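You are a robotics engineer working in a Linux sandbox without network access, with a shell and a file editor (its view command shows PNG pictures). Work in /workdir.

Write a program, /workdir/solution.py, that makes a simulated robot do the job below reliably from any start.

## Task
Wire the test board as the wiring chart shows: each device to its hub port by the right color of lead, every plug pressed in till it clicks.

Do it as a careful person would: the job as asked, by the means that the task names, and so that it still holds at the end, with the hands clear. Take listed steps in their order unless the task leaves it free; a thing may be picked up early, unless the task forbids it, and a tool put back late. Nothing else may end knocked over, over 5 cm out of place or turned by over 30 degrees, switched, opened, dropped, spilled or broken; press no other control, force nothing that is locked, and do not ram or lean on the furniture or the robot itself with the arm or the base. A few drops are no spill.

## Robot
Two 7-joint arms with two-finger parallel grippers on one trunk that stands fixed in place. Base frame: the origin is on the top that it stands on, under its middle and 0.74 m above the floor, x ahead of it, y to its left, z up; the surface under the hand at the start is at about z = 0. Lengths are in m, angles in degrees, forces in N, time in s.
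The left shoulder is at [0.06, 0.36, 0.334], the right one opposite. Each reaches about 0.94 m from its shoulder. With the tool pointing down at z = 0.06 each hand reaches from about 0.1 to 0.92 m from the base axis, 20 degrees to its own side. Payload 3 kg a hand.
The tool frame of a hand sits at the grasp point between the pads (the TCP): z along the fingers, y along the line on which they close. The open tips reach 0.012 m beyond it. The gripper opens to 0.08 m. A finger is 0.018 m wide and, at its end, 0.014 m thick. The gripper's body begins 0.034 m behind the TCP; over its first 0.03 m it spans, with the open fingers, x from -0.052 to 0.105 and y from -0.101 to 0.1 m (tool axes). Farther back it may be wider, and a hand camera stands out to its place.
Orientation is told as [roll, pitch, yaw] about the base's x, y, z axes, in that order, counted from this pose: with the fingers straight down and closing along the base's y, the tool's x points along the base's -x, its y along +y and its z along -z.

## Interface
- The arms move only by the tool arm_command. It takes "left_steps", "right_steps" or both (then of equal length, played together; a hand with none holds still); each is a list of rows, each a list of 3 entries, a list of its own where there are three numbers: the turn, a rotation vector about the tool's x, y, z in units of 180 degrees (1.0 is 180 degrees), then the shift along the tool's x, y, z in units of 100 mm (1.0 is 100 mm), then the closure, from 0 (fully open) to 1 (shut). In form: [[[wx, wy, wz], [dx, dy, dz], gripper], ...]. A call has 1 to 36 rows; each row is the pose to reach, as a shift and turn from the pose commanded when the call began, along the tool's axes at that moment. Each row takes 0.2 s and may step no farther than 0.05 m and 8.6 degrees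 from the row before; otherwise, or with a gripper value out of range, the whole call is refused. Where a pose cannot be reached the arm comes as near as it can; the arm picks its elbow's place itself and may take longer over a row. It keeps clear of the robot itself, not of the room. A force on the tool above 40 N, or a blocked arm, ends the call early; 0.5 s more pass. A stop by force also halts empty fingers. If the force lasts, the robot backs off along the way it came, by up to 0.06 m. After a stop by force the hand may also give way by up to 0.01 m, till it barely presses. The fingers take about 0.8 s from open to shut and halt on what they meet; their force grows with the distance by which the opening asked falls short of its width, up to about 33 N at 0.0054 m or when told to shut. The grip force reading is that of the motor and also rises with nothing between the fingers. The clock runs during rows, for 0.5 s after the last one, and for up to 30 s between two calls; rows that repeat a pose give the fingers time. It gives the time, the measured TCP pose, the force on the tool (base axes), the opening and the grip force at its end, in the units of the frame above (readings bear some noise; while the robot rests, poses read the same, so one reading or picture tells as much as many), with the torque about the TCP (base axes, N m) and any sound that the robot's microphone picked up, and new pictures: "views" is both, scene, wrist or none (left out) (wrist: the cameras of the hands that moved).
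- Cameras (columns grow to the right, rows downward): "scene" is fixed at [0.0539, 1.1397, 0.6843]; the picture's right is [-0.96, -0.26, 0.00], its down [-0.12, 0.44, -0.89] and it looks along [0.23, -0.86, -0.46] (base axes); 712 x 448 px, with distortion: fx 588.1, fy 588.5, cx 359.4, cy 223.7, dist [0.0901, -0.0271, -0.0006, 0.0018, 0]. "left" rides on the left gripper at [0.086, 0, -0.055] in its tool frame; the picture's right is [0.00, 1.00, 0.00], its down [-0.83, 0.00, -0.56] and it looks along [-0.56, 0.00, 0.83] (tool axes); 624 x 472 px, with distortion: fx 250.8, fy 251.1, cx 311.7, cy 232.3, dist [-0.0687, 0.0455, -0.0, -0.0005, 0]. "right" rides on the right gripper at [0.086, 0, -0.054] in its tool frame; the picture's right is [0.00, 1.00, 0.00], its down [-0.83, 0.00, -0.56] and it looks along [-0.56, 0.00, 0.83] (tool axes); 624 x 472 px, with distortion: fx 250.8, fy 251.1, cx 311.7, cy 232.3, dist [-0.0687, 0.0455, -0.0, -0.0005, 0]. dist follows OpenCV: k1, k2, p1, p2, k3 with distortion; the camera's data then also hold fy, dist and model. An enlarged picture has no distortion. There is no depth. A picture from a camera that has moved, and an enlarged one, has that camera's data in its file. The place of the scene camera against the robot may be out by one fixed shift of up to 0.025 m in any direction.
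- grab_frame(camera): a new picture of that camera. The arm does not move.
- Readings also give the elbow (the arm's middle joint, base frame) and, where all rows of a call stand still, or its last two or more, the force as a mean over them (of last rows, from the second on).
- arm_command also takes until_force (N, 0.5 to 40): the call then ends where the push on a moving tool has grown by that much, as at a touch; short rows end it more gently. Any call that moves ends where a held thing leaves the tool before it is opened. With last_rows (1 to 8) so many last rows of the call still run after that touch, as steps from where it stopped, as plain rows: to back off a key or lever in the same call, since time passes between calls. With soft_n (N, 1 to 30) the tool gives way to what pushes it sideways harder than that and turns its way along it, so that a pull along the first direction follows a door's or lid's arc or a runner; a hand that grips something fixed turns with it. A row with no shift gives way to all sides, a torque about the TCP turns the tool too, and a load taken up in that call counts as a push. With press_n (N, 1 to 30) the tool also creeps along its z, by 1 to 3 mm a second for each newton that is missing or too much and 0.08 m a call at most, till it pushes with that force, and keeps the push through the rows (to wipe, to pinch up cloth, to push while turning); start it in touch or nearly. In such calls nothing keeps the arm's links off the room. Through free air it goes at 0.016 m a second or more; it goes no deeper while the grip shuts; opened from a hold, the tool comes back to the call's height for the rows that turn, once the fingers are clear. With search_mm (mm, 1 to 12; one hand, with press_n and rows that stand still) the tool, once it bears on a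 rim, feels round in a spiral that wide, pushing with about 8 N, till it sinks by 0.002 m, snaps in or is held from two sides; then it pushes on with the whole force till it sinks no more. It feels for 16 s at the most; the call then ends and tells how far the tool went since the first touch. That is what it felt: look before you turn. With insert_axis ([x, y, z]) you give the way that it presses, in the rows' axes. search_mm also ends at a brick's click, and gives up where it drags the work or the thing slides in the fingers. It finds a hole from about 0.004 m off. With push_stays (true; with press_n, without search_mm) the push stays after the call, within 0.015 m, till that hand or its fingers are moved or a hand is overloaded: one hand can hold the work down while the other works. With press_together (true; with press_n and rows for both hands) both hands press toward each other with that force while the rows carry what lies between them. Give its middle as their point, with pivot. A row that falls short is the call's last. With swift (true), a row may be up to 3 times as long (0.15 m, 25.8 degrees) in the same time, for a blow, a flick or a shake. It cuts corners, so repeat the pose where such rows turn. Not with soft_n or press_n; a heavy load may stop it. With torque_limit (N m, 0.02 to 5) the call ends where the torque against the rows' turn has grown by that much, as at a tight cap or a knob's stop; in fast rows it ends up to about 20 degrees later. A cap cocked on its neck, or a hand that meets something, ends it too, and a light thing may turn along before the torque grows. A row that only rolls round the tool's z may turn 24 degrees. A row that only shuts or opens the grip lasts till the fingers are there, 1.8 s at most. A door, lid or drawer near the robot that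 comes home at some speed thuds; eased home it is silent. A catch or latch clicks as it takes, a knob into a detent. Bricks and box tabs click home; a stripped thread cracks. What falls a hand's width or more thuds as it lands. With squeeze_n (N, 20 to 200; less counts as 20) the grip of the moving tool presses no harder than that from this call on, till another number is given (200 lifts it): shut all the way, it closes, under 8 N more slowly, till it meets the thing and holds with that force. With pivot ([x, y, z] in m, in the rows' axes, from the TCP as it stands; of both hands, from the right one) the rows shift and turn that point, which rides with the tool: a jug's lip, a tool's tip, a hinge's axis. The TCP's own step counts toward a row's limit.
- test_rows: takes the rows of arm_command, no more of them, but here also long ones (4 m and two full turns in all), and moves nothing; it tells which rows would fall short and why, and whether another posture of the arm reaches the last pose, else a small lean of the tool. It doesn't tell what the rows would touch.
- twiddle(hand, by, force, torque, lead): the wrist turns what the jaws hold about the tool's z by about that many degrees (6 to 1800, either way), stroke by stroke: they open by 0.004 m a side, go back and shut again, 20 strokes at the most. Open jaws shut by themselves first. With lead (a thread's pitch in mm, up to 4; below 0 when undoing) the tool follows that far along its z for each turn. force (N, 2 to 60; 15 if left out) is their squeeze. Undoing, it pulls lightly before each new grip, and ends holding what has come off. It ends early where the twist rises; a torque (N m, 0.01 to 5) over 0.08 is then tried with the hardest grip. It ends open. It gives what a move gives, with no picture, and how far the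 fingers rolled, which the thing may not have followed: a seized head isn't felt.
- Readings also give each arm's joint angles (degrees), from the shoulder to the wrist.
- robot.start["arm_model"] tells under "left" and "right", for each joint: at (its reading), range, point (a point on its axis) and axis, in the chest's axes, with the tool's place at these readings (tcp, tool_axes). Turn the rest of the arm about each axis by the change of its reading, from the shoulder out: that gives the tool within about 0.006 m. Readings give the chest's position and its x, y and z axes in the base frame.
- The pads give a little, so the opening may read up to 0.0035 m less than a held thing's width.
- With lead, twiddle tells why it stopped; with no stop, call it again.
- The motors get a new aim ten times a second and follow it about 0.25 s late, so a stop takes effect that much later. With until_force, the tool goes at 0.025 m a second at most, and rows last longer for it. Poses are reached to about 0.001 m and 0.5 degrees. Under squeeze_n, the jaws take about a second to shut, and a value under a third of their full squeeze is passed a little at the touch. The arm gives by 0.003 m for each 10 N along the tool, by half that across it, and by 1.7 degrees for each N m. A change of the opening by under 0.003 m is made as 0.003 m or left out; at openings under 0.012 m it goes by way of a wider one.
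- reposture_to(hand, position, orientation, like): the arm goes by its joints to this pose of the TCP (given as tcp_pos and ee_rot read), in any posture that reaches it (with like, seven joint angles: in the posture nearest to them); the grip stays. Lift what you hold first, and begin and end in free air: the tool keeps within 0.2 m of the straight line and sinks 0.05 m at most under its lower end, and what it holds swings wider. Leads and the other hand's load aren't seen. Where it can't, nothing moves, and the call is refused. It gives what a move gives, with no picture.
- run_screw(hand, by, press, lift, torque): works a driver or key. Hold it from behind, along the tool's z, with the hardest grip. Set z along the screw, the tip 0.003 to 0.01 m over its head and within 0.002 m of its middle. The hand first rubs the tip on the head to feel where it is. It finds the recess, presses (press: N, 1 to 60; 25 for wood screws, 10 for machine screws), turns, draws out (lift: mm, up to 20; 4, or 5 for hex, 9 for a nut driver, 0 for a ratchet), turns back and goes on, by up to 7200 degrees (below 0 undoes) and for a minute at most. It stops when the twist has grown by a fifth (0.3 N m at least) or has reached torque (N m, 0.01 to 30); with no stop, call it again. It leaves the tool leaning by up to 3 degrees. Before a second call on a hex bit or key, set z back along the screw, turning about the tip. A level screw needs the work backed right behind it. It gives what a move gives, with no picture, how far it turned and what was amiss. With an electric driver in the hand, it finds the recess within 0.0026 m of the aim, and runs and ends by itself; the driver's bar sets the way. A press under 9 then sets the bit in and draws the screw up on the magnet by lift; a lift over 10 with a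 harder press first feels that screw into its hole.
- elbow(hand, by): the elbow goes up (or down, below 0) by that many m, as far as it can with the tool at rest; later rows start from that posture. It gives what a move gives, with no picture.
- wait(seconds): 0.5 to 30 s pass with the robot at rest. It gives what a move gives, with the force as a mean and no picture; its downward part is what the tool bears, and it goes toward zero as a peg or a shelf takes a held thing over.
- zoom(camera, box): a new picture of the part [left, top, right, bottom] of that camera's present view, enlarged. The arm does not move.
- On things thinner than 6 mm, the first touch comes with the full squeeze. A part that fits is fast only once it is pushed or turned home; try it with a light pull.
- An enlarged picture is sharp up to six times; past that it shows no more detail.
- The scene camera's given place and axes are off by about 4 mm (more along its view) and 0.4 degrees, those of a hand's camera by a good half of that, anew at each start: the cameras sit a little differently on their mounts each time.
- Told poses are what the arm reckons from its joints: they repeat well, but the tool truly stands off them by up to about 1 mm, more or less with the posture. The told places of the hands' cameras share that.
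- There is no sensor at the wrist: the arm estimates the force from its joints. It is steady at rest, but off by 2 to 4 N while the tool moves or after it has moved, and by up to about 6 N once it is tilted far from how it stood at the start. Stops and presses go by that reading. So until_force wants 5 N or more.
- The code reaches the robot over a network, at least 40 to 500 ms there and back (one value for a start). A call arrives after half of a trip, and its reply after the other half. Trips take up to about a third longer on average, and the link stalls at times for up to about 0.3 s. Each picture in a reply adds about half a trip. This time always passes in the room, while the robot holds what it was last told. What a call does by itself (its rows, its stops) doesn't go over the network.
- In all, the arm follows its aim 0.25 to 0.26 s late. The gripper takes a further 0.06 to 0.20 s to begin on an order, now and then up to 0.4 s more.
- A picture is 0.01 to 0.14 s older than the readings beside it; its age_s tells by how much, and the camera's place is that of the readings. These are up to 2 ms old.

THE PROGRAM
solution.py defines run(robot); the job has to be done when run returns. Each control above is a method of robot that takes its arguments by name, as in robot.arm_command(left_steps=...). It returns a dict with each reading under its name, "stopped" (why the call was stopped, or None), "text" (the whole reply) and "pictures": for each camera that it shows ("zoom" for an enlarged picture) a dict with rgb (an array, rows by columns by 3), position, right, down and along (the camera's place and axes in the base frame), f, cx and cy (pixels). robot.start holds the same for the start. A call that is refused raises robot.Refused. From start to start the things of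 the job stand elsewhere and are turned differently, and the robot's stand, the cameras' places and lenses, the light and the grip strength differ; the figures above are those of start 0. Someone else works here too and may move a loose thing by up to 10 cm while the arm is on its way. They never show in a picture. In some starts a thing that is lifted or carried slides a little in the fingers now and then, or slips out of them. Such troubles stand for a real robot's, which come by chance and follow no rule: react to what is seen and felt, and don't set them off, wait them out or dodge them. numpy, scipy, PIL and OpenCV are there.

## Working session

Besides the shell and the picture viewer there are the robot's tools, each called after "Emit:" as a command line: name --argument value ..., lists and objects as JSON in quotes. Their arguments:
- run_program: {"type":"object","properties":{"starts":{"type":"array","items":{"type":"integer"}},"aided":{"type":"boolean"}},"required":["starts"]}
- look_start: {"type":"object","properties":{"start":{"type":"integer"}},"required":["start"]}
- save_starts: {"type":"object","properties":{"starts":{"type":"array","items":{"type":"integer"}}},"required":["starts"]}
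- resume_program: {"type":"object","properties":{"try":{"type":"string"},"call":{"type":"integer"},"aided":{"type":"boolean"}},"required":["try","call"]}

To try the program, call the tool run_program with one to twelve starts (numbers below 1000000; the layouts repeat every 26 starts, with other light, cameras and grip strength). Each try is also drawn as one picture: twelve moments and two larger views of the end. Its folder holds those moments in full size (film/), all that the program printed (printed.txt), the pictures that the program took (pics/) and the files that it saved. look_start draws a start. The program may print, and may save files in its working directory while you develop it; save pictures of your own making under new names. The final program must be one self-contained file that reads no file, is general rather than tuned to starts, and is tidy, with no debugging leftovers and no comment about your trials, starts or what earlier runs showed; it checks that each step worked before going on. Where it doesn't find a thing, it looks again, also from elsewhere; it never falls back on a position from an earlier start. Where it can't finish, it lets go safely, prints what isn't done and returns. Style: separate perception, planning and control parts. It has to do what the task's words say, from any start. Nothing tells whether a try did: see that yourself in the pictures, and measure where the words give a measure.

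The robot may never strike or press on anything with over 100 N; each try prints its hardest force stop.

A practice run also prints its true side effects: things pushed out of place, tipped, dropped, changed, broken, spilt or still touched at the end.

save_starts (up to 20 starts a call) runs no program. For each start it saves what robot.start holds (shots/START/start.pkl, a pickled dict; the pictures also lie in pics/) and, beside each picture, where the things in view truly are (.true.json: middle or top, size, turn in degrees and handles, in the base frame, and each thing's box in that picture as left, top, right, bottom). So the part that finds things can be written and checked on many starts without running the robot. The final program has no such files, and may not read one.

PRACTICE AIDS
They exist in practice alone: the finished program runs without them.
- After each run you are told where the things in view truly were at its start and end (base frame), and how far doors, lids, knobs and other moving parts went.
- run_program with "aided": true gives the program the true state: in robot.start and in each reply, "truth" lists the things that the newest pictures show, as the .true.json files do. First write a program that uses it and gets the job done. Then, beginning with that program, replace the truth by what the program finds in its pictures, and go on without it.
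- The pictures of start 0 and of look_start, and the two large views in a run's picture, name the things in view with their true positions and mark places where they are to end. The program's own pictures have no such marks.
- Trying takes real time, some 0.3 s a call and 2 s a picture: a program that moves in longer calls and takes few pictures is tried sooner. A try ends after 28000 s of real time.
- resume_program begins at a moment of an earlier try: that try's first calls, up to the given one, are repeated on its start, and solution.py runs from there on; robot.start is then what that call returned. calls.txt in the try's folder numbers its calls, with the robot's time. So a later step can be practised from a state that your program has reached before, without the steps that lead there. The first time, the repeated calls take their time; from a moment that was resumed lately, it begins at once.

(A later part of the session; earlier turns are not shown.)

```bash
cd /workdir && cat src/c_perception.py
```

```text
# ======================================================================================
# Perception
# ======================================================================================

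class Picture:
    """A camera picture with its geometry.

    `mount` corrects the camera's told pose; `blockers` are balls that may block its view.
    """

    def __init__(self, data, gains=(1.0, 1.0, 1.0), mount=np.eye(4), blockers=np.zeros((0, 4))):
        self.blockers = blockers
        self.rgb = data["rgb"].astype(np.float32) * np.float32(gains)
        told = Rotation.from_matrix(np.column_stack([data["right"], data["down"], data["along"]]))
        self.told_pose = pose_of(told.as_matrix(), data["position"])
        self.pose = self.told_pose @ mount
        self.focal = np.array([data["f"], data.get("fy", data["f"])])
        self.centre = np.array([data["cx"], data["cy"]])
        self.distortion = np.array(data.get("dist", np.zeros(5)), float)
        self.size = np.array(self.rgb.shape[1::-1])

    @property
    def position(self):
        return self.pose[:3, 3]

    def seen_from(self, frame):
        """The same picture, with the camera's pose given in another frame."""
        picture = copy(self)
        picture.pose = np.linalg.inv(frame) @ self.pose
        return picture

    def project(self, points, pose=None):
        local = unplace(self.pose if pose is None else pose, points)
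        x, y = np.moveaxis(np.clip(local[..., :2] / np.maximum(local[..., 2:], 1e-3), -3, 3), -1, 0)
        k1, k2, p1, p2, k3 = self.distortion
        r2 = x * x + y * y
        radial = 1 + r2 * (k1 + r2 * (k2 + r2 * k3))
        return np.stack([x * radial + 2 * p1 * x * y + p2 * (r2 + 2 * x * x),
                         y * radial + 2 * p2 * x * y + p1 * (r2 + 2 * y * y)], -1) * self.focal + self.centre

    def shows(self, points, border=0):
        pixels = self.project(points)
        return np.all((pixels >= border) & (pixels <= self.size - 1 - border), axis=-1)

    def sees(self, points, border=15):
        """Whether points are in the picture, with nothing of the robot in front of them."""
        sight, centres = np.reshape(points, (-1, 3)) - self.position, self.blockers[:, :3] - self.position
        shares = np.clip(sight @ centres.T / np.sum(sight * sight, axis=1, keepdims=True), 0, 1)
        misses = np.linalg.norm(shares[..., None] * sight[:, None] - centres, axis=-1)
        return self.shows(points, border) & np.all(misses > self.blockers[:, 3], axis=1)

    def undistorted(self, pixels):
        """Where the pixels' rays pass the plane one unit in front of the camera."""
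        matrix = np.array([[self.focal[0], 0, self.centre[0]], [0, self.focal[1], self.centre[1]], [0, 0, 1]])
        return cv2.undistortPoints(np.reshape(pixels, (-1, 1, 2)).astype(float), matrix, self.distortion)[:, 0]

    def rays(self, pixels):
        ideal = self.undistorted(pixels)
        return unit(np.column_stack([ideal, np.ones(len(ideal))])) @ self.pose[:3, :3].T

    def on_level(self, pixels, height):
        rays = self.rays(pixels)
        return self.position + rays * ((height - self.position[2]) / np.minimum(rays[:, 2:], -1e-3))

    def sample(self, image, points):
        """What a per-pixel image holds at a two-dimensional array of points in space."""
        pixels = self.project(points).astype(np.float32)
        return cv2.remap(image, pixels, None, cv2.INTER_LINEAR, borderValue=0)

    def without(self, image, outlines, margin=2):
        """The image with the convex bodies around these point sets blanked out."""
        image, (rows, columns) = image.copy(), np.nonzero(image)
        if len(rows) == 0:
            return image
        ideal, shares = self.undistorted(np.column_stack([columns, rows])), np.linspace(0, 1, 41)[:, None, None, None]
        for points in outlines:
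            edges = unplace(self.pose, (shares * points[:, None] + (1 - shares) * points[None]).reshape(-1, 3))
            edges = edges[edges[:, 2] > 0.005]
            if len(np.unique(edges.round(4), axis=0)) > 2:
                hidden = depth_inside(convex_outline(edges[:, :2] / edges[:, 2:]), ideal) > -margin / self.focal[0]
                image[rows[hidden], columns[hidden]] = 0
        return image

    def tint(self, hue, tolerance=20):
        """How strongly each pixel has this hue: its chroma, or 0 for another hue or for grey."""
        found, saturation, value = cv2.split(cv2.cvtColor(self.rgb, cv2.COLOR_RGB2HSV))
        off = np.abs((found - hue + 180) % 360 - 180)
        gate = np.clip((tolerance - off) / 5, 0, 1) * np.clip((saturation - 0.12) / 0.1, 0, 1)
        return (saturation * value * gate).astype(np.float32)

    def lead_tint(self, colour):
        warm = colour in ("red", "yellow")  # these lie close to the hues of the hub and of the room
        return self.tint(LEAD_HUES[colour], 14 if warm else 23)


def convex_outline(points):
    return points[cv2.convexHull(np.float32(points), returnPoints=False)[:, 0]]


def depth_inside(outline, points):
    """How far points of a plane lie inside a convex outline; negative outside."""
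    edges = np.roll(outline, -1, axis=0) - outline
    inward = unit(edges[:, ::-1] * [-1, 1])
    return np.min(points @ inward.T - np.sum(outline * inward, axis=1), axis=1)


def level_grid(centre, half_size, step):
    """A level square of points; rows run along x and columns along y."""
    xs, ys = (np.arange(-round(half / step), round(half / step) + 1) * step for half in np.broadcast_to(half_size, 2))
    return np.stack(np.meshgrid(xs, ys, [0.0], indexing="ij"), -1)[:, :, 0] + centre


def blobs(mask, least_area):
    count, labels, stats, _ = cv2.connectedComponentsWithStats(mask.astype(np.uint8))
    return [labels == i for i in range(1, count) if stats[i, cv2.CC_STAT_AREA] >= least_area]


def opened(mask, width):
    disc = cv2.getStructuringElement(cv2.MORPH_ELLIPSE, (width, width))
    return cv2.morphologyEx(mask.astype(np.uint8), cv2.MORPH_OPEN, disc)


def white_balance(picture):
    """Channel gains that make the bench top grey and give it a brightness of 80."""
    grid = level_grid([0.3, 0.0, 0.0], (0.2, 0.5), 0.01)
    colours = picture.sample(picture.rgb, grid)[picture.shows(grid, 2)]
    return 80 / np.maximum(np.median(colours, axis=0), 1)


def orange_bars(picture, height):
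    """Long orange things, taken to lie at this height: middle, direction, length and width."""
    bars = []
    mask = cv2.morphologyEx(np.uint8(picture.tint(HUB_HUE, 12) > 70), cv2.MORPH_CLOSE, np.ones((5, 5)))
    for blob in blobs(opened(mask, 3), 150):
        outline = max(cv2.findContours(blob.astype(np.uint8), cv2.RETR_EXTERNAL, cv2.CHAIN_APPROX_NONE)[0], key=len)
        points = picture.on_level(outline, height)
        middle, (length, width), direction = cv2.minAreaRect(np.float32(points[:, :2] * 1000))
        if length < width:
            length, width, direction = width, length, direction + 90
        bars.append((np.append(np.array(middle) / 1000, height), direction, length / 1000, width / 1000))
    return bars


def find_board(picture):
    """The board's rough pose, from the orange hub and the teal sensor beside it."""
    teal = picture.tint(SENSOR_HUE, 18)
    for middle, direction, length, width in orange_bars(picture, Board.FACE_HEIGHT):
        if abs(length - Board.HUB_SIZE[1]) > 0.03 or abs(width - Board.HUB_SIZE[0]) > 0.025:
            continue
        for yaw in (direction - 90, direction + 90):
            board = Board(middle + 0.0085 * heading(yaw), (yaw + 180) % 360 - 180)
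            face = place(board.pose, level_grid([0.09, 0.0, 0.0], (0.03, 0.02), 0.004))
            if np.mean(picture.sample(teal, face) > 25) > 0.4:
                return board
    return None


def ring_response(picture, centre, reach, step):
    """How much like a socket's metal ring the picture looks, on a grid around centre."""
    rim = Board.RING_RADII[0] + 0.003
    radius = np.linalg.norm(level_grid(np.zeros(3), rim, step), axis=-1)
    grid = level_grid(centre, reach + rim, step)
    patch = picture.sample(picture.rgb, grid)
    response = 0
    for ring in Board.RING_RADII:
        offset = (radius - ring) / 0.0006
        kernel = offset * np.exp(-offset ** 2 / 2) / np.maximum(radius, step)
        kernel = np.where(kernel > 0, kernel / kernel[kernel > 0].sum(), -kernel / kernel[kernel < 0].sum())
        response = response + np.linalg.norm(cv2.filter2D(patch, -1, kernel.astype(np.float32)), axis=-1)
    cut = len(radius) // 2
    return response[cut:-cut, cut:-cut], grid[cut:-cut, cut:-cut]


def find_rings(picture, board, reach=0.014):
    """The pixels of the sockets that the picture shows clearly, by their number on the board."""
    step, found = 0.0004, {}
    for hole, centre in enumerate(board.holes):
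        if not picture.shows(centre, 20):
            continue
        response, grid = ring_response(picture, centre, reach, step)
        row, column = np.unravel_index(np.argmax(response), response.shape)
        if min(row, column) == 0 or max(row, column) == len(response) - 1 or response[row, column] < 60:
            continue
        point = grid[row, column].copy()
        for axis, (a, b, c) in enumerate((response[row - 1:row + 2, column], response[row, column - 1:column + 2])):
            point[axis] += step * (a - c) / (2 * (a - 2 * b + c) - 1e-9)
        found[hole] = picture.project(point)
    return found


def calibrate(sightings, board):
    """Fit the board's pose and one camera's mount to rings seen from several poses.

    Returns the board, the mount and the misses of the rings, in pixels.
    """
    def unpack(x):
        mount = pose_of(Rotation.from_rotvec(x[4:7]).as_matrix(), x[7:])
        return Board(x[:3], np.degrees(x[3])), mount

    def misses(x):
        fitted, mount = unpack(x)
        return np.vstack([picture.project(fitted.holes[list(rings)], picture.told_pose @ mount) - list(rings.values())
                          for picture, rings in sightings])

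    def residuals(x):
        errors = misses(x).ravel() / 0.4
        expected = np.r_[(x[2] - Board.FACE_HEIGHT) / 0.0005, x[4:7] / 0.004, x[7:] / 0.002]
        return np.r_[errors / (1 + (errors / 2) ** 2) ** 0.375, expected]

    start = np.r_[board.pose[:3, 3], np.radians(board.yaw), np.zeros(6)]
    x = least_squares(residuals, start, x_scale=0.001).x
    return (*unpack(x), np.linalg.norm(misses(x), axis=1))


def find_chart(picture):
    """The chart's pose, from the hub that is drawn on it."""
    (y0, z0), (y1, z1) = Chart.BAR
    orange = cv2.GaussianBlur(np.clip(picture.tint(HUB_HUE, 12) / 80, 0, 1), (0, 0), 1.0)
    face = np.stack(np.meshgrid(np.arange(y0 - 0.02, y1 + 0.02, 0.003), np.arange(z0 - 0.012, z1 + 0.012, 0.002)), -1)
    inside = np.all((face > [y0, z0]) & (face < [y1, z1]), axis=-1)

    def mismatch(x):
        return (picture.sample(orange, Chart(*x).on_face(face).reshape(*inside.shape, 3)) - inside).ravel()

    for middle, direction, length, _ in orange_bars(picture, (z0 + z1) / 2):
        if abs(length - (y1 - y0)) > 0.04:
            continue
        yaw = direction + 90 if heading(direction + 90) @ (middle - picture.position) > 0 else direction - 90
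        x = np.append((middle - Chart(0, 0, yaw).on_face([0, (z0 + z1) / 2])[0])[:2], yaw)
        for _ in range(8):
            steps = np.diag([0.001, 0.001, 0.3])
            slopes = np.column_stack([(mismatch(x + step) - mismatch(x - step)) / 2 for step in steps])
            x = x - steps @ np.clip(np.linalg.lstsq(slopes, mismatch(x), rcond=None)[0], -4, 4)
        if np.mean(mismatch(x) ** 2) < 0.2:
            return Chart(*x)
    return None


def read_chart(picture, chart):
    """The wires that the chart asks for: each colour has one dot on a device and one on a port."""
    spot = np.array(list(product((-0.002, 0.0, 0.002), repeat=2)))
    tints = [picture.lead_tint(colour) for colour in LEAD_HUES]
    places = []
    for dots in (Chart.DEVICE_DOTS, Chart.PORT_DOTS):
        points = np.array([chart.on_face(spot + dot) for dot in dots])
        strength = np.array([np.minimum(picture.sample(tint, points), 50).mean(axis=1) for tint in tints])
        colours, chosen = linear_sum_assignment(-strength)
        if strength[colours, chosen].min() < 20:
            return None
        places.append(chosen)
    return [Wire(colour, int(device), int(port)) for colour, device, port in zip(LEAD_HUES, *places)]


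def find_bins(picture, hidden):
    """Points on the rims of the parts bins: red things that are far bigger than a plug."""
    grid = level_grid([0.4, 0.0, 0.06], (0.4, 0.7), 0.002)
    red = picture.sample(picture.without(picture.lead_tint("red"), hidden), grid) > 40
    rims = np.vstack([np.zeros((0, 3))] + [grid[blob] for blob in blobs(opened(red, 5), 300)])
    return np.unique(np.round(rims / 0.02), axis=0) * 0.02


def plug_template(yaw, step):
    """A plug seen from above, for matching: coloured body and boot, none of it on nut and pin."""
    grid = level_grid(np.zeros(3), 0.034, step)
    behind, aside = BODY_MIDDLE - grid @ heading(yaw), np.abs(grid @ heading(yaw + 90))
    radius = np.interp(behind, [0.0195, 0.02, 0.0395, 0.043, 0.053, 0.062, 0.0625],
                       [-1, 0.007, 0.007, 0.0045, 0.003, 0.0015, -1])
    body = aside < radius
    around = (aside > np.maximum(radius, -0.003) + 0.002) & (aside < 0.014) & (behind > 0.008) & (behind < 0.056)
    return ((body * 1.0 - around * 0.7) / body.sum()).astype(np.float32)


def spot_plugs(picture, tint, centre, half_size, height=PLUG_RADIUS):
    """Plug-shaped patches in a tint image, taken to lie level at this height; the best first."""
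    step, reach = 0.001, 50
    grid = level_grid([centre[0], centre[1], height], np.add(half_size, reach * step), step)
    top = np.clip(picture.sample(tint, grid) / 45 - 0.3, 0, 1)
    yaws = np.arange(0, 360, 15)
    templates = [plug_template(yaw, step) for yaw in yaws]
    found = []
    for blob in blobs(opened(top > 0.6, 9), 60):
        cells = np.argwhere(blob)
        if len(cells) > 2500:
            continue
        window = tuple(slice(max(low - reach, 0), high + reach) for low, high in zip(cells.min(0), cells.max(0)))
        scores = np.array([cv2.filter2D(top[window], -1, template) for template in templates]) * blob[window]
        while scores.max() > 0.45:
            k, row, column = np.unravel_index(np.argmax(scores), scores.shape)
            middle = grid[window][row, column]
            found.append(Plug(middle + BODY_MIDDLE * heading(yaws[k]), heading(yaws[k]), float(scores.max())))
            scores[:, np.linalg.norm(grid[window] - middle, axis=-1) < 0.014] = 0
    return sorted(found, key=lambda plug: -plug.match)


def plug_outlines(picture, plug):
    """The outline of each part of a plug in the picture, the farthest part first."""
    side = axes_from(plug.axis, picture.position - plug.middle + 1e-6)
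    angles = np.linspace(0, 2 * np.pi, 16, endpoint=False)
    circle = np.column_stack([np.cos(angles), np.sin(angles)]) @ side[:, :2].T * 1.01
    camera = (plug.tip - picture.position) @ plug.axis
    outlines = []
    for front, back, front_radius, back_radius, coloured in sorted(
            PLUG_PARTS, key=lambda part: -max(part[0] - camera, camera - part[1])):
        pixels = picture.project(np.vstack([plug.at(front) + front_radius * circle, plug.at(back) + back_radius * circle]))
        outlines.append((convex_outline(pixels), coloured))
    return outlines


def plug_cover(picture, plug, pixels, blur):
    """The share of each pixel that the plug's coloured part would fill."""
    inside = np.full(len(pixels), -np.inf)
    for outline, coloured in plug_outlines(picture, plug):
        depth = depth_inside(outline, pixels)
        inside = np.maximum(inside, depth) if coloured else np.minimum(inside, -depth)
    return 0.5 + 0.5 * np.tanh(0.8 * inside / blur)


def plug_evidence(picture, tint, plug, blur_width):
    """Pixels around a plug's expected place, how coloured they are, and the blur in pixels."""
    scale = picture.focal[0] / unplace(picture.pose, plug.middle)[2]
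    blur, margin = max(blur_width * scale, 0.7), (0.003 + 2 * blur_width) * scale
    ends = picture.project(plug.at(np.array([0.014, 0.050])))
    pad = PLUG_RADIUS * scale * 1.3 + margin
    low, high = np.maximum(ends.min(0) - pad, 0), np.minimum(ends.max(0) + pad, picture.size - 1)
    stride = max(int(0.0007 * scale), 1)
    pixels = np.mgrid[int(low[0]):int(high[0]):stride, int(low[1]):int(high[1]):stride].reshape(2, -1).T
    if len(pixels) < 50:
        return None
    ahead = Plug(plug.tip + 0.002 * plug.axis, plug.axis)
    near = np.max([depth_inside(outline, pixels) for outline, _ in plug_outlines(picture, ahead)], axis=0) > -margin
    cable = unit(ends[1] - ends[0])
    pixels = pixels[near & ((pixels - ends[1]) @ cable < margin + PLUG_RADIUS * scale * abs(
        unit(plug.middle - picture.position) @ plug.axis))]
    inside = plug_cover(picture, plug, pixels, blur) > 0.6
    if inside.sum() < 10:
        return None
    level = max(np.percentile(tint[pixels[inside, 1], pixels[inside, 0]], 60), 20)
    share = cv2.GaussianBlur(np.clip(tint / (0.7 * level), 0, 1), (0, 0), max(blur * blur - 0.5, 0.01) ** 0.5)
    return pixels, share[pixels[:, 1], pixels[:, 0]], blur


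def fit_plug(views, guess, side, spread, anchor=None):
    """Fit a plug's pose to (picture, tint) pairs.

    The pose is expected to differ from `anchor` (or the guess) by about `spread`: shifts along
    `side`, across it and along the plug, then tilts toward `side` and across it.
    """
    anchor = anchor or guess
    frame = axes_from(anchor.axis, side)
    sizes = np.array([0.001, 0.001, 0.001, 3.0, 3.0])
    spread = np.asarray(spread, float) / sizes

    def plug_at(x):
        axis = unit(frame @ np.append(np.radians(x[3:] * sizes[3:]), 1))
        return Plug(anchor.middle + frame @ (x[:3] * sizes[:3]) + BODY_MIDDLE * axis, axis)

    def errors(x, evidence):
        plug = plug_at(x)
        return [plug_cover(picture, plug, pixels, blur) - share for picture, (pixels, share, blur) in evidence]

    lean = guess.axis @ frame
    x = np.r_[(guess.middle - anchor.middle) @ frame, np.degrees(lean[:2] / max(lean[2], 0.3))] / sizes
    for blur_width, rounds in ((0.002, 4), (0.001, 3), (0.0005, 4)):
        evidence = [(picture, plug_evidence(picture, tint, plug_at(x), blur_width)) for picture, tint in views]
        if any(seen is None for _, seen in evidence):
            return Plug(guess.tip, guess.axis, 0.0)
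        for _ in range(rounds):
            now = errors(x, evidence)
            weights = np.concatenate([np.sqrt(3000 / len(e) / (1 + (e / 0.35) ** 2)) for e in now])
            now = np.concatenate(now)
            slopes = np.column_stack([(np.concatenate(errors(x + 0.1 * e, evidence)) - now) / 0.1 for e in np.eye(5)])
            system = np.vstack([slopes * weights[:, None], np.diag(1 / spread), 0.3 * np.eye(5)])
            target = np.r_[now * weights, x / spread, np.zeros(5)]
            x = x - np.clip(np.linalg.lstsq(system, target, rcond=None)[0], -3, 3)
    plug = plug_at(x)
    overlaps = []
    for picture, (pixels, share, blur) in evidence:
        cover = plug_cover(picture, plug, pixels, blur)
        overlaps.append(np.minimum(cover, share).sum() / np.maximum(cover, share).sum())
    plug.match = float(min(overlaps))
    return plug


def cable_points(picture, tint, centre, half_size, plugs):
    """Places on the table where a lead of this tint lies, apart from the given plugs."""
    tint = picture.without(tint, [plug.outline() for plug in plugs])
    grid = level_grid([centre[0], centre[1], CABLE_RADIUS], half_size, 0.001)
    points = grid[picture.sample(tint, grid) > 22]
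    return flat(np.unique(np.round(points / 0.004), axis=0) * 0.004) + CABLE_RADIUS * UP


def between_pads(plug, grip):
    """A plug in tool axes, once the closing fingers have centred it at `grip` behind its tip."""
    axis = unit(plug.axis * [1, 0, 1])
    return Plug(plug.at(grip) * [1, 0, 1] + grip * axis, axis)


def fit_held_plug(pictures, colour, expected, tool, trusted=False):
    """Fit a plug between the pads: it may have slid and turned in the plane between them.

    One picture tells little about tilt, so a trusted tilt is kept unless the picture is clearly against it.
    """
    views = [(picture, picture.lead_tint(colour)) for picture in pictures]
    side = np.cross(tool[:3, 1], expected.axis)
    best = expected
    for pitch, slide in product((0, -25, 25), (0.0, -0.008, 0.008)):
        moved = pose_of(turn(tool[:3, 1], pitch), tool[:3, 3] + slide * expected.axis) @ pose_of(np.eye(3), -tool[:3, 3])
        plug = fit_plug(views, expected.placed(moved), side, (0.002, 0.0003, 0.002, 6, 0.5), expected)
        best = plug if best is expected or plug.match > best.match + 0.02 else best
        if best.match > 0.8:
            break
    if trusted:
        steady = fit_plug(views, expected, side, (0.0002, 0.0003, 0.002, 0.5, 0.5))
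        best = steady if steady.match > best.match - 0.035 else best
    if len(pictures) == 1:  # nor does it tell much about the distance from the camera
        ray = unit(best.middle - pictures[0].position)
        best = Plug(best.tip - ray * ((best.middle - expected.middle) @ ray), best.axis, best.match)
    return best


def find_hanging_plug(picture, colour, nut, facing):
    """A plug that hangs with its nut near this point, seen by a camera that faces it from the side."""
    tint, wall = picture.lead_tint(colour), pose_of(axes_from(-facing, -UP), nut)
    expected, fits = Plug(nut - NUT_GRIP * UP, -UP), []
    for depth in (0.0, 0.025, -0.025):
        for spot in spot_plugs(picture.seen_from(wall), tint, np.zeros(3), 0.06, depth)[:3]:
            if spot.axis[0] > 0.8:
                fits.append(fit_plug([(picture, tint)], spot.placed(wall), facing, (0.02, 0.02, 0.02, 0.5, 8), expected))
        if any(plug.match > 0.8 for plug in fits):
            break
    return max((plug for plug in fits if plug.match > 0.7), key=lambda plug: plug.match, default=None)


def lead_image(bench, picture, colour):
    """The tint of a lead's colour, without the other things that have it too."""
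    alike = {"red": (Board.KNOBS[0], Board.KNOBS[2]), "yellow": (Board.HUB, Board.DEVICES[0], Board.KNOBS[1], Board.KNOBS[3])}
    hidden = bench.board.outlines(alike.get(colour, ())) + [bench.chart.outline()]
    hidden += [bench.seated_plug(hole).outline() for hole in bench.seated if bench.seated[hole] == colour]
    return picture.without(picture.lead_tint(colour), hidden)


def fit_lying_plug(bench, picture, tint, spot):
    """Fit a plug to a patch of the picture: level on whatever is under it, or else propped up."""
    for height in (Board.FACE_HEIGHT, Board.FACE_HEIGHT + Board.PLATE[1][2], 0.0):
        middle = picture.on_level(picture.project(spot.middle), height + PLUG_RADIUS)[0]
        if bench.height_under(middle) > height - 0.001:
            break
    level = fit_plug([(picture, tint)], Plug(middle + BODY_MIDDLE * spot.axis, spot.axis), UP, (0.0002, 0.01, 0.01, 0.5, 20))
    if level.match > 0.7:
        return level
    propped = fit_plug([(picture, tint)], level, UP, (0.003, 0.01, 0.01, 15, 20))
    return propped if propped.match > level.match + 0.1 and min(propped.tip[2], propped.middle[2]) > 0 else level


def note_leads(bench, picture, centre, half_size):
    """Bring what is known of the loose plugs and cables up to date, in a square around centre."""
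    def out_of_sight(points):
        return ~picture.sees(points) | (np.abs(np.reshape(points, (-1, 3)) - centre)[:, :2].max(axis=1) > half_size)

    def is_new(plug, known):
        return all(np.linalg.norm(other.at(np.linspace(0, 0.07, 15)) - plug.middle, axis=1).min() > 0.011 for other in known)

    for colour in LEAD_HUES:
        count = 2 - list(bench.seated.values()).count(colour)
        if count == 0:
            continue
        tint, plugs = lead_image(bench, picture, colour), []
        for spot in spot_plugs(picture, tint, centre, half_size):
            if len(plugs) < count and spot.match > 0.55 and bench.has_room_for(spot.middle) and is_new(spot, plugs):
                plug = fit_lying_plug(bench, picture, tint, spot)
                if plug.match > 0.62 and picture.sees(plug.middle)[0] and is_new(plug, plugs):
                    plugs.append(plug)
        unseen = [plug for plug in bench.loose[colour] if out_of_sight(plug.middle)[0] and is_new(plug, plugs)]
        bench.loose[colour] = (plugs + unseen)[:count]
        cable = cable_points(picture, tint, centre, half_size, bench.loose[colour])
        bench.cables[colour] = np.vstack([cable[bench.has_room_for(cable)], bench.cables[colour][out_of_sight(bench.cables[colour])]])


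def cable_at_hole(picture, bench, hole, colour, held):
    """Where cables seem to lie on a socket or beside it, counted from its middle."""
    grid = level_grid(bench.board.holes[hole] + CABLE_RADIUS * UP, 0.024, 0.001)
    plugs = [bench.seated_plug(seated).outline() for seated in bench.seated] + [held.outline()]
    points = [np.zeros((0, 3))]
    for seen in set(bench.seated.values()) | {colour}:
        if (seen, hole) != ("yellow", bench.board.device_hole(0)):  # that device is yellow itself
            points.append(grid[picture.sample(picture.without(picture.lead_tint(seen), plugs), grid) > 35])
    return flat(np.vstack(points) - bench.board.holes[hole])


def shows_seated(picture, bench, hole):
    """Whether the picture has the right colour where the body of a seated plug should be."""
    body = bench.seated_plug(hole).at(np.linspace(0.024, 0.04, 9))
    return np.mean(picture.sample(picture.lead_tint(bench.seated[hole]), body[None]) > 12) > 0.5


def note_bins(bench, picture):
    rims = find_bins(picture, bench.board.outlines(Board.KNOBS) + [bench.chart.outline()])
    bench.bins = np.unique(np.vstack([bench.bins, rims]), axis=0)
```

```bash
cd /workdir && cat dev/hooks.py dev/main_full.py dev/main_x.py dev/summ.py dev/build.py dev/lay.py dev/ed.py; ls
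```

```text
import pickle, time as _time, os, json
np.set_printoptions(precision=4, suppress=True, linewidth=200)
DEV = dict(n=0, pics=[], truth=[], t0=_time.process_time(), log=open('log.txt', 'w'), job=None)
def dev_log(*a):
    print(*a, file=DEV['log'], flush=True)
def dev_note(*a):
    dev_log('   ', *[round(x, 4) if isinstance(x, float) else x for x in a])
def dev_call(rig, control, arguments):
    DEV['n'] += 1
    s = rig.state
    if 'truth' in s and s.get('pictures'):
        t = s['truth']; DEV['truth'] = t['things'] if isinstance(t, dict) else t
    if control in ('wait', 'grab_frame', 'zoom') or 'views' in arguments: return
    h = arguments.get('hand') or ('left' if 'left_steps' in arguments else 'right')
    extra = [l for l in s['text'].split('\n') if l.strip() and not l.startswith(('left_', 'right_', 'chest', 'time', 'left joints', 'right joints'))]
    opts = {k: v for k, v in arguments.items() if k in ('until_force', 'press_n', 'search_mm')}
    dev_log(DEV['n'], 't%.0f' % s['time'], control[:3], h[0], s[h + '_tcp_pos'], [round(v) for v in s[h + '_joint angles']], 'F', s[h + '_force'], 'gap', s[h + '_finger_gap'], opts or '', str(s['stopped'] or '')[:60], ' '.join(extra)[:120])
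def dev_picture(job, hand, blockers, data):
    k = len(DEV['pics'])
    cv2.imwrite('p%03d.png' % k, data['rgb'][:, :, ::-1])
    DEV['pics'].append(dict(data={a: b for a, b in data.items() if a != 'rgb'}, hand=hand, gains=job.gains[hand], mount=job.mounts[hand], pose=job.rig.pose(hand), blockers=blockers, truth=DEV['truth'], call=DEV['n']))
    dev_log('    pic', k, hand, 'call', DEV['n'])
def dev_plug(job, tag, colour, plug, pose=None):
    txt = ''
    ts = [t for t in DEV['truth'] if t['name'] == colour + ' plug']
    if ts:
        t = min(ts, key=lambda t: np.linalg.norm(t['centre'] - plug.at(0.0265)))
        txt = 'err %s tilt %s/%.1f' % (((plug.at(0.0265) - t['centre']) * 1000).round(1), t.get('tilt'), angle_between(plug.axis, -UP))
    p = plug if pose is None else plug.seen_from(pose)
    dev_log('   ', tag, colour, 'm%.2f' % plug.match, 'tip', (p.tip * 1000).round(1), 'axis', p.axis.round(3), txt)
def dev_dump(job, name):
    b = job.bench
    pickle.dump(dict(board=(b.board.pose[:3, 3], b.board.yaw), chart=b.chart.pose, bins=b.bins, seated=dict(b.seated), cables=dict(b.cables),
        loose={c: [(p.tip, p.axis, p.match) for p in v] for c, v in b.loose.items()}, wires=[(w.colour, w.device, w.port) for w in job.wires],
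        gains=job.gains, mounts=job.mounts, boards={h: (x.pose[:3, 3], x.yaw) for h, x in job.boards.items()}, closure=dict(job.rig.closure), held={h: (p.tip, p.axis) for h, p in job.held.items()}, wire=job.wire and job.wire.colour, failures=job.failures,
        start={k: v for k, v in DEV['start'].items() if k != 'pictures'}), open(name, 'wb'))
def dev_end(job):
    pickle.dump(DEV['pics'], open('pics.pkl', 'wb'))
    try: dev_dump(job, 'bench.pkl')
    except Exception as e: dev_log('no dump', e)
    print('calls', DEV['n'], 'pics', len(DEV['pics']), 'cpu %.0f' % (_time.process_time() - DEV['t0']), 'seated', len(job.bench.seated))
def dev_load(job, path):
    D = pickle.load(open(path, 'rb')); b = job.bench
    DEV['start'] = D['start']
    b.board = Board(*D['board']); b.chart = Chart(0, 0, 0); b.chart.pose = D['chart']; b.bins = D['bins']; b.seated = D['seated']; b.cables = D['cables']
    b.loose = {c: [Plug(*p) for p in v] for c, v in D['loose'].items()}
    job.wires = [Wire(*w) for w in D['wires']]; job.gains = D['gains']; job.mounts = D['mounts']; job.boards = {h: Board(*v) for h, v in D['boards'].items()}
    job.rig.closure = D['closure']; job.held = {h: Plug(*p) for h, p in D.get('held', {}).items()}
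    job.wire = next((w for w in job.wires if w.colour == D.get('wire')), None); job.failures = D.get('failures', 0)
def dev_step(job):
    dev_dump(job, 'step%03d.pkl' % DEV['n']); pickle.dump(DEV['pics'], open('pics.pkl', 'wb'))
    dev_log('STEP call', DEV['n'], 't%.0f' % job.rig.state['time'], job.wire and job.wire.colour, {h: ((p.tip * 1000).round(1), p.axis.round(2)) for h, p in job.held.items()}, job.bench.seated)
def dev_final(job):
    job.overview('right', -0.05, 0.25); job.park('right')
_run = run
def run(robot):
    if 'arm_model' not in robot.start:
        robot.start = {**pickle.load(open('/workdir/shots/0/start.pkl', 'rb')), **robot.start}
    _run(robot)
def dev_main(job):
    DEV['start'] = job.rig.robot.start
def dev_main(job):
    DEV['start'] = job.rig.robot.start
    job.survey()
    job.wires=[w for w in job.wires if w.colour=='yellow']
    def watch(escort):
        hand,pose,holder=escort.catching.hand,escort.catching.pose,escort.end.hand
        job.rig.set_fingers(hand, OPEN); job.park(hand); job.lift(holder); job.travel(holder, escort.path[0]); job.travel(hand, escort.catching.ready)
        for back,up,pitch in ((0.045,0,0),(0.045,0.05,0),(0.05,0.085,0),(0.04,0.075,20),(0.02,0.085,30)):
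            p=shifted(backed_off(pose,back),up*UP)@pose_of(turn([0,1,0],pitch),[0,0,0])
            try: job.move_straight(hand,p)
            except Trouble as t: dev_note(t)
            job.rig.wait(6)
            pictures = {side: job.picture(side, data) for side, data in job.rig.snapshots().items() if side in HANDS}
            plug = find_hanging_plug(pictures[hand], pictures[OTHER[hand]], 'yellow', pose[:3, 3], pose[:3, 2])
            dev_note('CATCHER',hand,back,up,pitch,pose[:3,3].tolist(),pose[:3,2].tolist())
            if plug: dev_plug(job,'hanging','yellow',plug,pose)
        raise KeyError
    job.catch=watch
    try: job.wire_up()
    except KeyError: pass
    raise Trouble('end')
import sys,glob,re
for d in sorted(glob.glob('/workdir/runs/'+sys.argv[1]+'*'),key=lambda d:int(d.split('start')[-1])):
    out=[]; last=''
    for l in open(d+'/log.txt'):
        if l.startswith('STEP'):
            w=l.split(); last='%s@%s'%(w[4],w[2])
        if l.strip().startswith('fetch'): m=re.search(r"\['([^\[]*)\[[^\]]*\] (\d)",l); out.append('|'+(m.group(1).strip()+('*' if m.group(2)=='1' else '') if m else 'none'))
        if 'SETBACK' in l: out.append('!!(%s %s)'%(last,l.split('SETBACK')[1].strip()[:70]))
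        if l.strip().startswith('sweep'): out.append('SW' if 'None' not in l else 'noSW')
        if 'heard: snap' in l: out.append('ok')
        if re.search(r'heard: (?!snap)',l): out.append('['+l.split('heard:')[1][:25].strip()+']')
    print(d.split('/')[-1],' '.join(out))
import sys, glob
src = ''.join(open(f).read() for f in sorted(glob.glob('/workdir/src/[a-z]_*.py')))
mode = sys.argv[1]
if mode == 'final':
    src = ''.join(l for l in src.splitlines(True) if not l.rstrip().endswith('# DEV'))
else:
    src += open('/workdir/dev/hooks.py').read() + open(f'/workdir/dev/main_{mode}.py').read()
compile(src, 'solution.py', 'exec')
open('/workdir/solution.py', 'w').write(src)
print(len(src.splitlines()), 'lines')
import sys,pickle,json,time,glob
exec(''.join(open(f).read() for f in sorted(glob.glob('/workdir/src/[a-e]_*.py'))))
np.set_printoptions(precision=3,suppress=True,linewidth=170)
def layout(i):
    s=pickle.load(open(f'/workdir/shots/{i}/start.pkl','rb'))
    T=[]
    for c in ('scene','left','right'):
        for t in json.load(open(f'/workdir/shots/{i}/pics/000_{c}.true.json'))['things']:
            if not any(u['name']==t['name'] and u.get('centre')==t.get('centre') for u in T): T.append(t)
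    return s,T
def rundir(prefix): return sorted(glob.glob('/workdir/runs/'+prefix+'*'),key=lambda d:(d[:17],len(d)))[-1] if prefix!='last' else sorted(glob.glob('/workdir/runs/*'))[-1]
def load_pic(d,k):
    m=pickle.load(open(d+'/pics.pkl','rb'))[k]; data=dict(m['data'],rgb=cv2.imread(d+'/p%03d.png'%k)[:,:,::-1])
    p=Picture(data,m['gains'],m['mount'],m['blockers']); p.meta=m; return p
def load_bench(d,name='bench.pkl'):
    D=pickle.load(open(d+'/'+name,'rb')); b=Bench(); b.board=Board(*D['board']); b.chart=Chart(0,0,0); b.chart.pose=D['chart']; b.bins=D['bins']; b.seated=D['seated']; b.cables=D['cables']
    b.loose={c:[Plug(*p) for p in v] for c,v in D['loose'].items()}
    return b,D
def sub(path, *pairs):
    s=open(path).read()
    for a,b in pairs:
        assert s.count(a)==1,(path,a[:70],s.count(a))
        s=s.replace(a,b)
    open(path,'w').write(s)
def between(path,a,b):
    s=open(path).read(); i=s.index(a); return s[i:s.index(b,i)]
C,D,P,F='/workdir/src/c_perception.py','/workdir/src/d_planning.py','/workdir/src/e_planner.py','/workdir/src/f_control.py'
dev
pics
runs
shots
solution.py
src
start0
view
```

```bash
cd /workdir; ls runs | tail -20; cat /tmp/ins.py; python3 /tmp/ins.py 028 | head -90
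```

```text
026_start8
026_start9
027_start8
028_start0
028_start1
028_start10
028_start11
028_start2
028_start3
028_start4
028_start5
028_start6
028_start7
028_start8
028_start9
029_start5
030_start11
031_start0
031_start11
031_start7
exec(open('/workdir/dev/lay.py').read())
import re
rows=[]
for d in sorted(glob.glob('runs/%s_*'%sys.argv[1]),key=lambda d:int(d.split('start')[-1])):
    b,D=load_bench(d); L=open(d+'/log.txt').read().split('\n'); PP=pickle.load(open(d+'/pics.pkl','rb'))
    for i,l in enumerate(L):
        if 'heard: snap' in l and ' arm ' in l:
            h='right' if ' arm r ' in l else 'left'
            j=max(k for k in range(i) if L[k].strip().startswith('held '+h)); k=int(L[max(k for k in range(j) if L[k].strip().startswith('pic ') and h in L[k])].split()[1])
            tip=np.array([float(x) for x in re.findall(r'tip \[([^\]]*)\]',L[j])[0].split()])
            ax=np.array([float(x) for x in re.findall(r'axis \[([^\]]*)\]',L[j])[0].split()])
            after=next(x for x in L[i+1:] if ' arm ' in x); tcp=np.array(eval(re.findall(r'\[[^\]]*\]',after)[0]))
            pose=PP[k]['pose']; board=Board(*D['boards'][h]); 
            hole=int(np.argmin(np.linalg.norm(board.holes-tcp,axis=1)))
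            # the hole's axis in the tool's axes, at the TCP's level
            g=((board.holes[hole]-tcp)*[1,1,0]*1000)@pose[:3,:3]
            est=tip-ax*tip[2]/ax[2]
            touch=[float(x.split()[1]) for x in L[j:i+3] if x.strip().startswith('touch')]
            srch=[x for x in L[j:i] if x.strip().startswith('searched')]
            so=np.array([float(x) for x in re.findall(r'\[([^\]]*)\]',srch[-1])[0].split()])*1000@pose[:3,:3] if srch else np.full(3,np.nan)
            tl=re.findall(r'tilt (\S+)/(\S+)',L[j]); 
            rows.append((d[-7:],h[0],L[j].split()[2][0],L[j].split()[3],est[0],g[0],est[1],g[1],np.degrees(ax[0]),tl[0][0] if tl else '',touch[-1]*1000 if touch else np.nan,so[0],so[1],tip[2],(tcp[2]-0.0235)*1000))
for r in rows: print('%s %s %s %s x %5.1f/%5.1f y %4.1f/%4.1f ax %5.1f t%s touch %4.1f srch %4.1f %4.1f z %.1f/%.1f'%r)
A=np.array([[r[4],r[5],r[6],r[7],r[8],r[13],r[14]] for r in rows])
print(A.mean(0),A.std(0),(A[:,0]-A[:,1]).std(),(A[:,2]-A[:,3]).std(),(A[:,5]-A[:,6]).std())
_start0 l g m0.94 x   0.6/ -0.9 y  0.9/-0.9 ax   0.4 t2 touch  9.8 srch  1.8  2.0 z 34.9/34.6
_start0 l g m0.91 x  -0.1/ -1.0 y  0.1/-0.4 ax   1.4 t1 touch  6.0 srch  nan  nan z 37.0/37.2
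_start0 l p m0.96 x   1.3/  2.4 y  0.6/ 0.2 ax  -0.1 t3 touch 10.5 srch -0.1  0.3 z 35.0/35.5
_start0 l p m0.92 x   0.8/ -0.6 y  0.2/-0.5 ax   2.2 t3 touch  7.0 srch  nan  nan z 36.0/36.6
_start0 r b m0.94 x   1.6/  2.6 y  0.1/-1.0 ax  -2.1 t3 touch  8.4 srch  nan  nan z 35.4/36.5
_start0 r b m0.87 x   1.1/  0.6 y -0.3/ 0.0 ax  -1.5 t4 touch  5.5 srch  nan  nan z 36.9/36.6
_start0 r y m0.91 x  -0.1/  0.1 y -0.1/-0.5 ax   1.5 t2 touch  5.7 srch  nan  nan z 35.6/35.5
_start0 r r m0.95 x   0.1/  0.9 y -0.1/-0.6 ax   3.4 t8 touch  5.7 srch  nan  nan z 34.9/34.1
_start0 r r m0.95 x   0.3/ -0.4 y  0.1/ 0.6 ax   0.4 t2 touch  7.8 srch  nan  nan z 38.5/38.2
_start1 r b m0.95 x   0.3/ -0.3 y  0.9/-0.4 ax  -1.7 t3 touch  8.5 srch  1.6  1.2 z 34.7/34.9
_start1 r b m0.95 x  -1.4/ -0.9 y  0.0/ 1.3 ax   2.2 t1 touch  9.0 srch -0.9 -1.7 z 36.7/36.0
_start1 l p m0.95 x   0.8/ -0.3 y  0.2/-1.0 ax   1.5 t3 touch 10.0 srch  2.2  2.1 z 36.6/36.6
_start1 l p m0.87 x  -3.8/ -4.8 y  0.2/-0.5 ax  -5.3 t8 touch  4.7 srch  nan  nan z 31.7/31.4
_start1 r y m0.90 x   0.3/  1.4 y  0.8/ 1.5 ax   0.7 t3 touch  8.7 srch  0.0 -0.7 z 35.3/35.7
_start1 r y m0.93 x  -0.5/ -2.0 y  0.0/-0.2 ax   2.3 t1 touch  6.1 srch  nan  nan z 37.6/37.7
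_start1 r r m0.93 x   1.0/  0.7 y  1.0/ 1.9 ax  -1.4 t2 touch  8.2 srch  nan  nan z 35.2/37.0
_start1 r r m0.95 x   2.2/  3.1 y  0.8/-0.2 ax  -1.5 t6 touch  9.4 srch  2.5  1.2 z 37.4/34.3
_start2 r b m0.94 x   2.0/  3.1 y  0.7/ 0.1 ax   2.3 t3 touch 10.3 srch -0.2  0.4 z 35.8/36.0
_start2 r b m0.88 x   3.6/  3.1 y  0.6/ 0.8 ax  -2.3 t1 touch  6.7 srch  nan  nan z 36.4/36.1
_start2 l p m0.96 x   1.3/  1.7 y -0.1/-0.5 ax  -1.1 t2 touch 11.4 srch  0.5  0.3 z 34.3/35.6
_start2 l p m0.92 x   3.3/  1.4 y  1.3/ 0.7 ax -10.5 t1 touch  5.3 srch  nan  nan z 36.1/35.0
_start2 r y m0.88 x   1.6/  0.1 y  0.8/ 0.3 ax   2.3 t2 touch 11.1 srch  2.2  0.2 z 35.5/35.7
_start2 r y m0.78 x   1.0/ -6.6 y  0.2/ 1.2 ax   5.4 t1 touch 10.3 srch  4.5 -0.5 z 37.7/35.0
_start2 r r m0.93 x   1.0/  1.2 y  0.0/-0.4 ax   1.1 t1 touch 10.0 srch  0.4  0.2 z 36.2/35.7
_start2 r r m0.94 x   2.8/  3.8 y  0.7/ 0.5 ax  -0.7 t4 touch 10.2 srch  0.2 -0.1 z 37.6/37.6
_start2 l g m0.94 x  -1.1/  3.9 y -0.2/ 0.2 ax -11.1 t4 touch 11.1 srch  0.1 -1.1 z 35.5/34.5
_start2 l g m0.90 x   0.4/ -0.8 y  1.2/ 1.0 ax   0.9 t4 touch  8.3 srch  nan  nan z 36.0/37.6
_start3 l p m0.94 x   0.3/  0.3 y  0.7/ 1.0 ax  -1.1 t1 touch 11.4 srch  1.3 -0.3 z 35.3/35.9
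_start3 l p m0.86 x   0.4/ -3.1 y -0.3/-0.7 ax   0.8 t2 touch 10.3 srch  2.0  0.2 z 38.0/39.1
_start3 l g m0.95 x   1.4/  4.9 y  0.6/ 2.7 ax   0.4 t0 touch 10.0 srch -1.2 -2.1 z 35.5/34.5
_start3 l g m0.93 x  -0.5/ -1.5 y  0.1/-0.0 ax  -6.4 t7 touch  6.0 srch  nan  nan z 34.1/35.4
_start3 l b m0.95 x   0.2/  1.4 y  0.8/ 1.3 ax  -0.7 t2 touch  9.7 srch  0.3 -0.9 z 35.2/35.6
_start3 l b m0.86 x  -0.5/  0.9 y  0.6/ 2.2 ax   1.9 t2 touch 10.1 srch -0.9 -1.9 z 36.3/36.8
_start3 l r m0.94 x  -1.6/  2.1 y  0.7/ 1.0 ax   1.7 t2 touch  7.9 srch  nan  nan z 31.6/29.7
_start3 l r m0.93 x  -0.1/ -0.2 y  0.4/-0.0 ax   1.9 t1 touch  6.8 srch  nan  nan z 38.8/38.2
_start4 r b m0.94 x   0.9/ -0.1 y  0.7/-1.1 ax   0.1 t4 touch  9.0 srch  1.8  1.9 z 35.4/35.6
_start4 r b m0.88 x   0.5/  1.0 y -0.1/ 0.8 ax   2.6 t1 touch  9.5 srch  nan  nan z 36.4/35.8
_start4 r y m0.90 x   0.8/  0.3 y  0.1/-0.6 ax  -0.5 t4 touch 10.9 srch  1.1  0.3 z 35.7/36.3
_start4 r y m0.91 x  -5.2/ -7.5 y  0.6/ 1.0 ax -11.6 t9 touch  8.4 srch  2.4  0.7 z 28.4/30.7
_start4 l p m0.95 x   0.4/ -0.4 y  0.8/ 1.0 ax   0.1 t1 touch  9.4 srch  nan  nan z 35.8/37.6
_start4 l p m0.78 x  -1.2/ -2.3 y -0.3/-1.0 ax   1.3 t1 touch  7.3 srch  nan  nan z 39.8/38.7
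_start4 r r m0.94 x   0.3/ -1.2 y  0.2/-1.4 ax   1.5 t5 touch  9.0 srch  2.0  1.6 z 38.4/38.0
_start4 r r m0.87 x   1.9/ -2.7 y  0.5/ 0.0 ax  -1.8 t1 touch 10.8 srch  3.7  0.9 z 36.6/37.0
_start5 r b m0.93 x   1.1/  0.2 y  0.9/-0.5 ax  -0.2 t1 touch  8.2 srch  1.8  1.7 z 35.3/35.3
_start5 r b m0.82 x   1.3/  0.9 y  0.2/ 0.9 ax   0.5 t3 touch  6.8 srch  nan  nan z 35.8/36.6
_start5 r y m0.87 x   1.5/  0.3 y  0.7/ 1.9 ax   1.7 t5 touch 10.8 srch  1.7 -1.6 z 34.2/35.3
_start6 l g m0.94 x   1.0/ -0.5 y -0.6/-2.1 ax  -2.8 t1 touch 10.7 srch  2.2  1.6 z 34.4/35.0
_start6 l g m0.89 x   0.6/ -0.9 y  1.1/ 0.4 ax  -2.1 t3 touch  7.6 srch  nan  nan z 38.0/38.6
_start6 l p m0.95 x   1.2/  0.7 y -0.4/-0.4 ax  -3.7 t2 touch 11.2 srch  nan  nan z 33.7/35.0
_start6 l p m0.92 x   1.5/ -3.5 y  1.1/ 0.8 ax  -0.2 t2 touch 11.3 srch  4.3 -0.2 z 36.5/37.3
_start6 r b m0.94 x   0.9/  0.9 y  1.0/-0.7 ax  -1.3 t3 touch 10.2 srch  1.1  2.2 z 35.8/36.2
_start6 r b m0.84 x   1.3/  1.0 y  0.5/ 0.7 ax   1.0 t2 touch  6.2 srch  nan  nan z 36.1/36.5
_start6 r y m0.90 x   2.2/  1.6 y  1.1/ 2.0 ax  -0.3 t2 touch  9.7 srch  nan  nan z 34.9/35.9
_start6 r y m0.92 x   1.2/ -0.7 y  0.2/ 0.7 ax   3.2 t1 touch 10.2 srch  1.3 -0.3 z 38.2/38.7
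_start6 r r m0.94 x   1.2/  0.8 y  0.3/-0.4 ax   0.5 t2 touch 11.1 srch  1.1  0.6 z 35.7/36.7
_start6 r r m0.95 x   1.4/  2.1 y  0.9/ 0.5 ax  -1.9 t3 touch  6.4 srch  nan  nan z 38.9/38.5
_start7 l g m0.95 x   1.0/  2.4 y  0.7/ 1.1 ax   0.6 t1 touch  6.9 srch  nan  nan z 34.6/36.4
_start7 l g m0.90 x   0.8/ -0.3 y  0.2/-0.6 ax   2.1 t2 touch  5.9 srch  nan  nan z 37.0/36.8
_start7 r b m0.96 x   1.4/  0.9 y  0.1/-1.7 ax  -1.0 t4 touch  9.7 srch  1.5  2.2 z 35.6/35.4
_start7 r b m0.88 x   1.8/  1.0 y -0.1/ 0.0 ax  -1.4 t3 touch  9.0 srch  nan  nan z 36.6/36.7
_start7 l p m0.96 x   1.3/  2.0 y  0.8/ 1.0 ax  -1.5 t2 touch  6.9 srch  nan  nan z 35.1/36.0
_start7 l p m0.91 x   1.4/ -5.4 y -0.1/-0.8 ax   1.2 t2 touch 10.8 srch  3.8 -0.1 z 37.7/36.4
_start7 r y m0.91 x   1.5/  0.4 y  0.1/-1.2 ax   1.9 t4 touch 10.7 srch  1.8  1.7 z 38.3/38.2
_start7 l y m0.92 x   0.7/ -0.5 y  0.1/-0.1 ax   2.9 t3 touch  6.9 srch  nan  nan z 34.7/35.1
_start7 r r m0.96 x   1.0/  0.7 y  0.1/-1.4 ax  -3.4 t3 touch  8.8 srch  1.3  1.7 z 35.6/35.7
_start7 r r m0.95 x   0.4/  0.2 y  0.8/ 1.1 ax  -1.1 t2 touch  7.2 srch  nan  nan z 37.8/38.3
_start8 l g m0.95 x   0.9/ -1.2 y -0.0/-1.4 ax   0.5 t2 touch  9.6 srch  2.8  1.9 z 36.7/36.2
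_start8 l g m0.96 x   1.4/  1.0 y  0.8/-0.2 ax  -1.0 t2 touch  6.6 srch  nan  nan z 36.1/36.1
_start8 r b m0.96 x   0.6/ -0.4 y  0.6/-0.6 ax  -1.3 t2 touch 10.4 srch  2.2  1.7 z 35.3/35.6
_start8 r b m0.87 x   0.8/  0.5 y -0.1/ 0.2 ax   1.2 t1 touch  6.8 srch  nan  nan z 35.8/36.3
_start8 l p m0.95 x   1.4/  3.5 y  0.2/-0.2 ax  -2.2 t1 touch 10.3 srch -2.1 -0.4 z 34.6/34.6
_start8 l p m0.92 x  -3.1/ -3.6 y  0.9/ 0.2 ax -16.8 t1 touch  4.4 srch  nan  nan z 29.0/30.7
_start8 r y m0.90 x   2.0/  0.4 y  0.4/-0.2 ax  -0.5 t3 touch 11.0 srch  2.5  1.2 z 35.5/36.1
_start8 r y m0.93 x   1.8/ -1.3 y -0.5/ 0.3 ax  -0.9 t1 touch 10.9 srch  2.2 -0.5 z 35.3/35.9
_start8 r r m0.96 x   2.2/  1.4 y  0.5/ 0.4 ax  -0.2 t3 touch 11.5 srch  1.7  0.3 z 35.8/36.5
_start8 r r m0.92 x   1.9/  0.9 y -0.4/-0.2 ax   0.6 t2 touch  7.0 srch  nan  nan z 36.1/36.8
_start9 r b m0.95 x   1.4/  1.8 y -0.1/-0.9 ax  -0.3 t3 touch 10.3 srch  0.2  0.6 z 36.5/36.9
_start9 r b m0.88 x   1.9/  1.3 y  0.2/-0.1 ax   0.6 t3 touch  6.1 srch  nan  nan z 36.5/36.4
_start9 l p m0.95 x   0.7/  1.0 y  0.4/ 0.7 ax  -2.8 t2 touch  6.9 srch  nan  nan z 34.0/35.9
_start9 l p m0.88 x  -0.0/ -3.7 y -0.3/-0.3 ax   2.0 t2 touch  9.5 srch  3.3 -0.3 z 37.5/37.3
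_start9 r r m0.95 x   0.6/ -0.5 y -0.2/-0.5 ax  -0.0 t3 touch  9.1 srch  nan  nan z 36.2/36.3
_start9 r r m0.86 x   1.9/  1.1 y  0.7/ 1.0 ax   0.5 t3 touch  7.9 srch  nan  nan z 37.8/38.8
start10 r b m0.95 x   0.3/ -1.2 y  0.6/ 1.7 ax   0.7 t2 touch  9.4 srch  nan  nan z 35.6/36.0
start10 r b m0.88 x  -0.2/ -1.1 y  0.1/ 0.4 ax   1.1 t2 touch  5.4 srch  nan  nan z 36.3/36.2
start10 l p m0.95 x   1.2/  3.1 y -0.6/-1.3 ax   0.2 t3 touch 10.2 srch -1.6  1.0 z 35.0/36.0
start10 l p m0.86 x  -0.0/ -4.2 y  0.0/ 0.1 ax   3.2 t2 touch 11.0 srch  3.9 -0.1 z 36.3/37.0
start10 r y m0.90 x  -0.1/ -0.9 y  0.4/ 0.5 ax   1.0 t2 touch  9.9 srch  0.9 -0.1 z 35.1/35.3
start10 r y m0.77 x  -1.6/ -4.3 y -0.2/-0.5 ax   5.4 t1 touch  9.0 srch  2.5  0.5 z 40.1/39.3
start10 r r m0.95 x   0.9/  0.3 y  0.5/ 0.4 ax  -4.0 t1 touch 10.1 srch  0.9 -0.0 z 36.0/36.5
start10 r r m0.92 x   1.1/  0.1 y -0.5/-0.2 ax  -0.2 t1 touch  6.5 srch  nan  nan z 36.6/37.6
```

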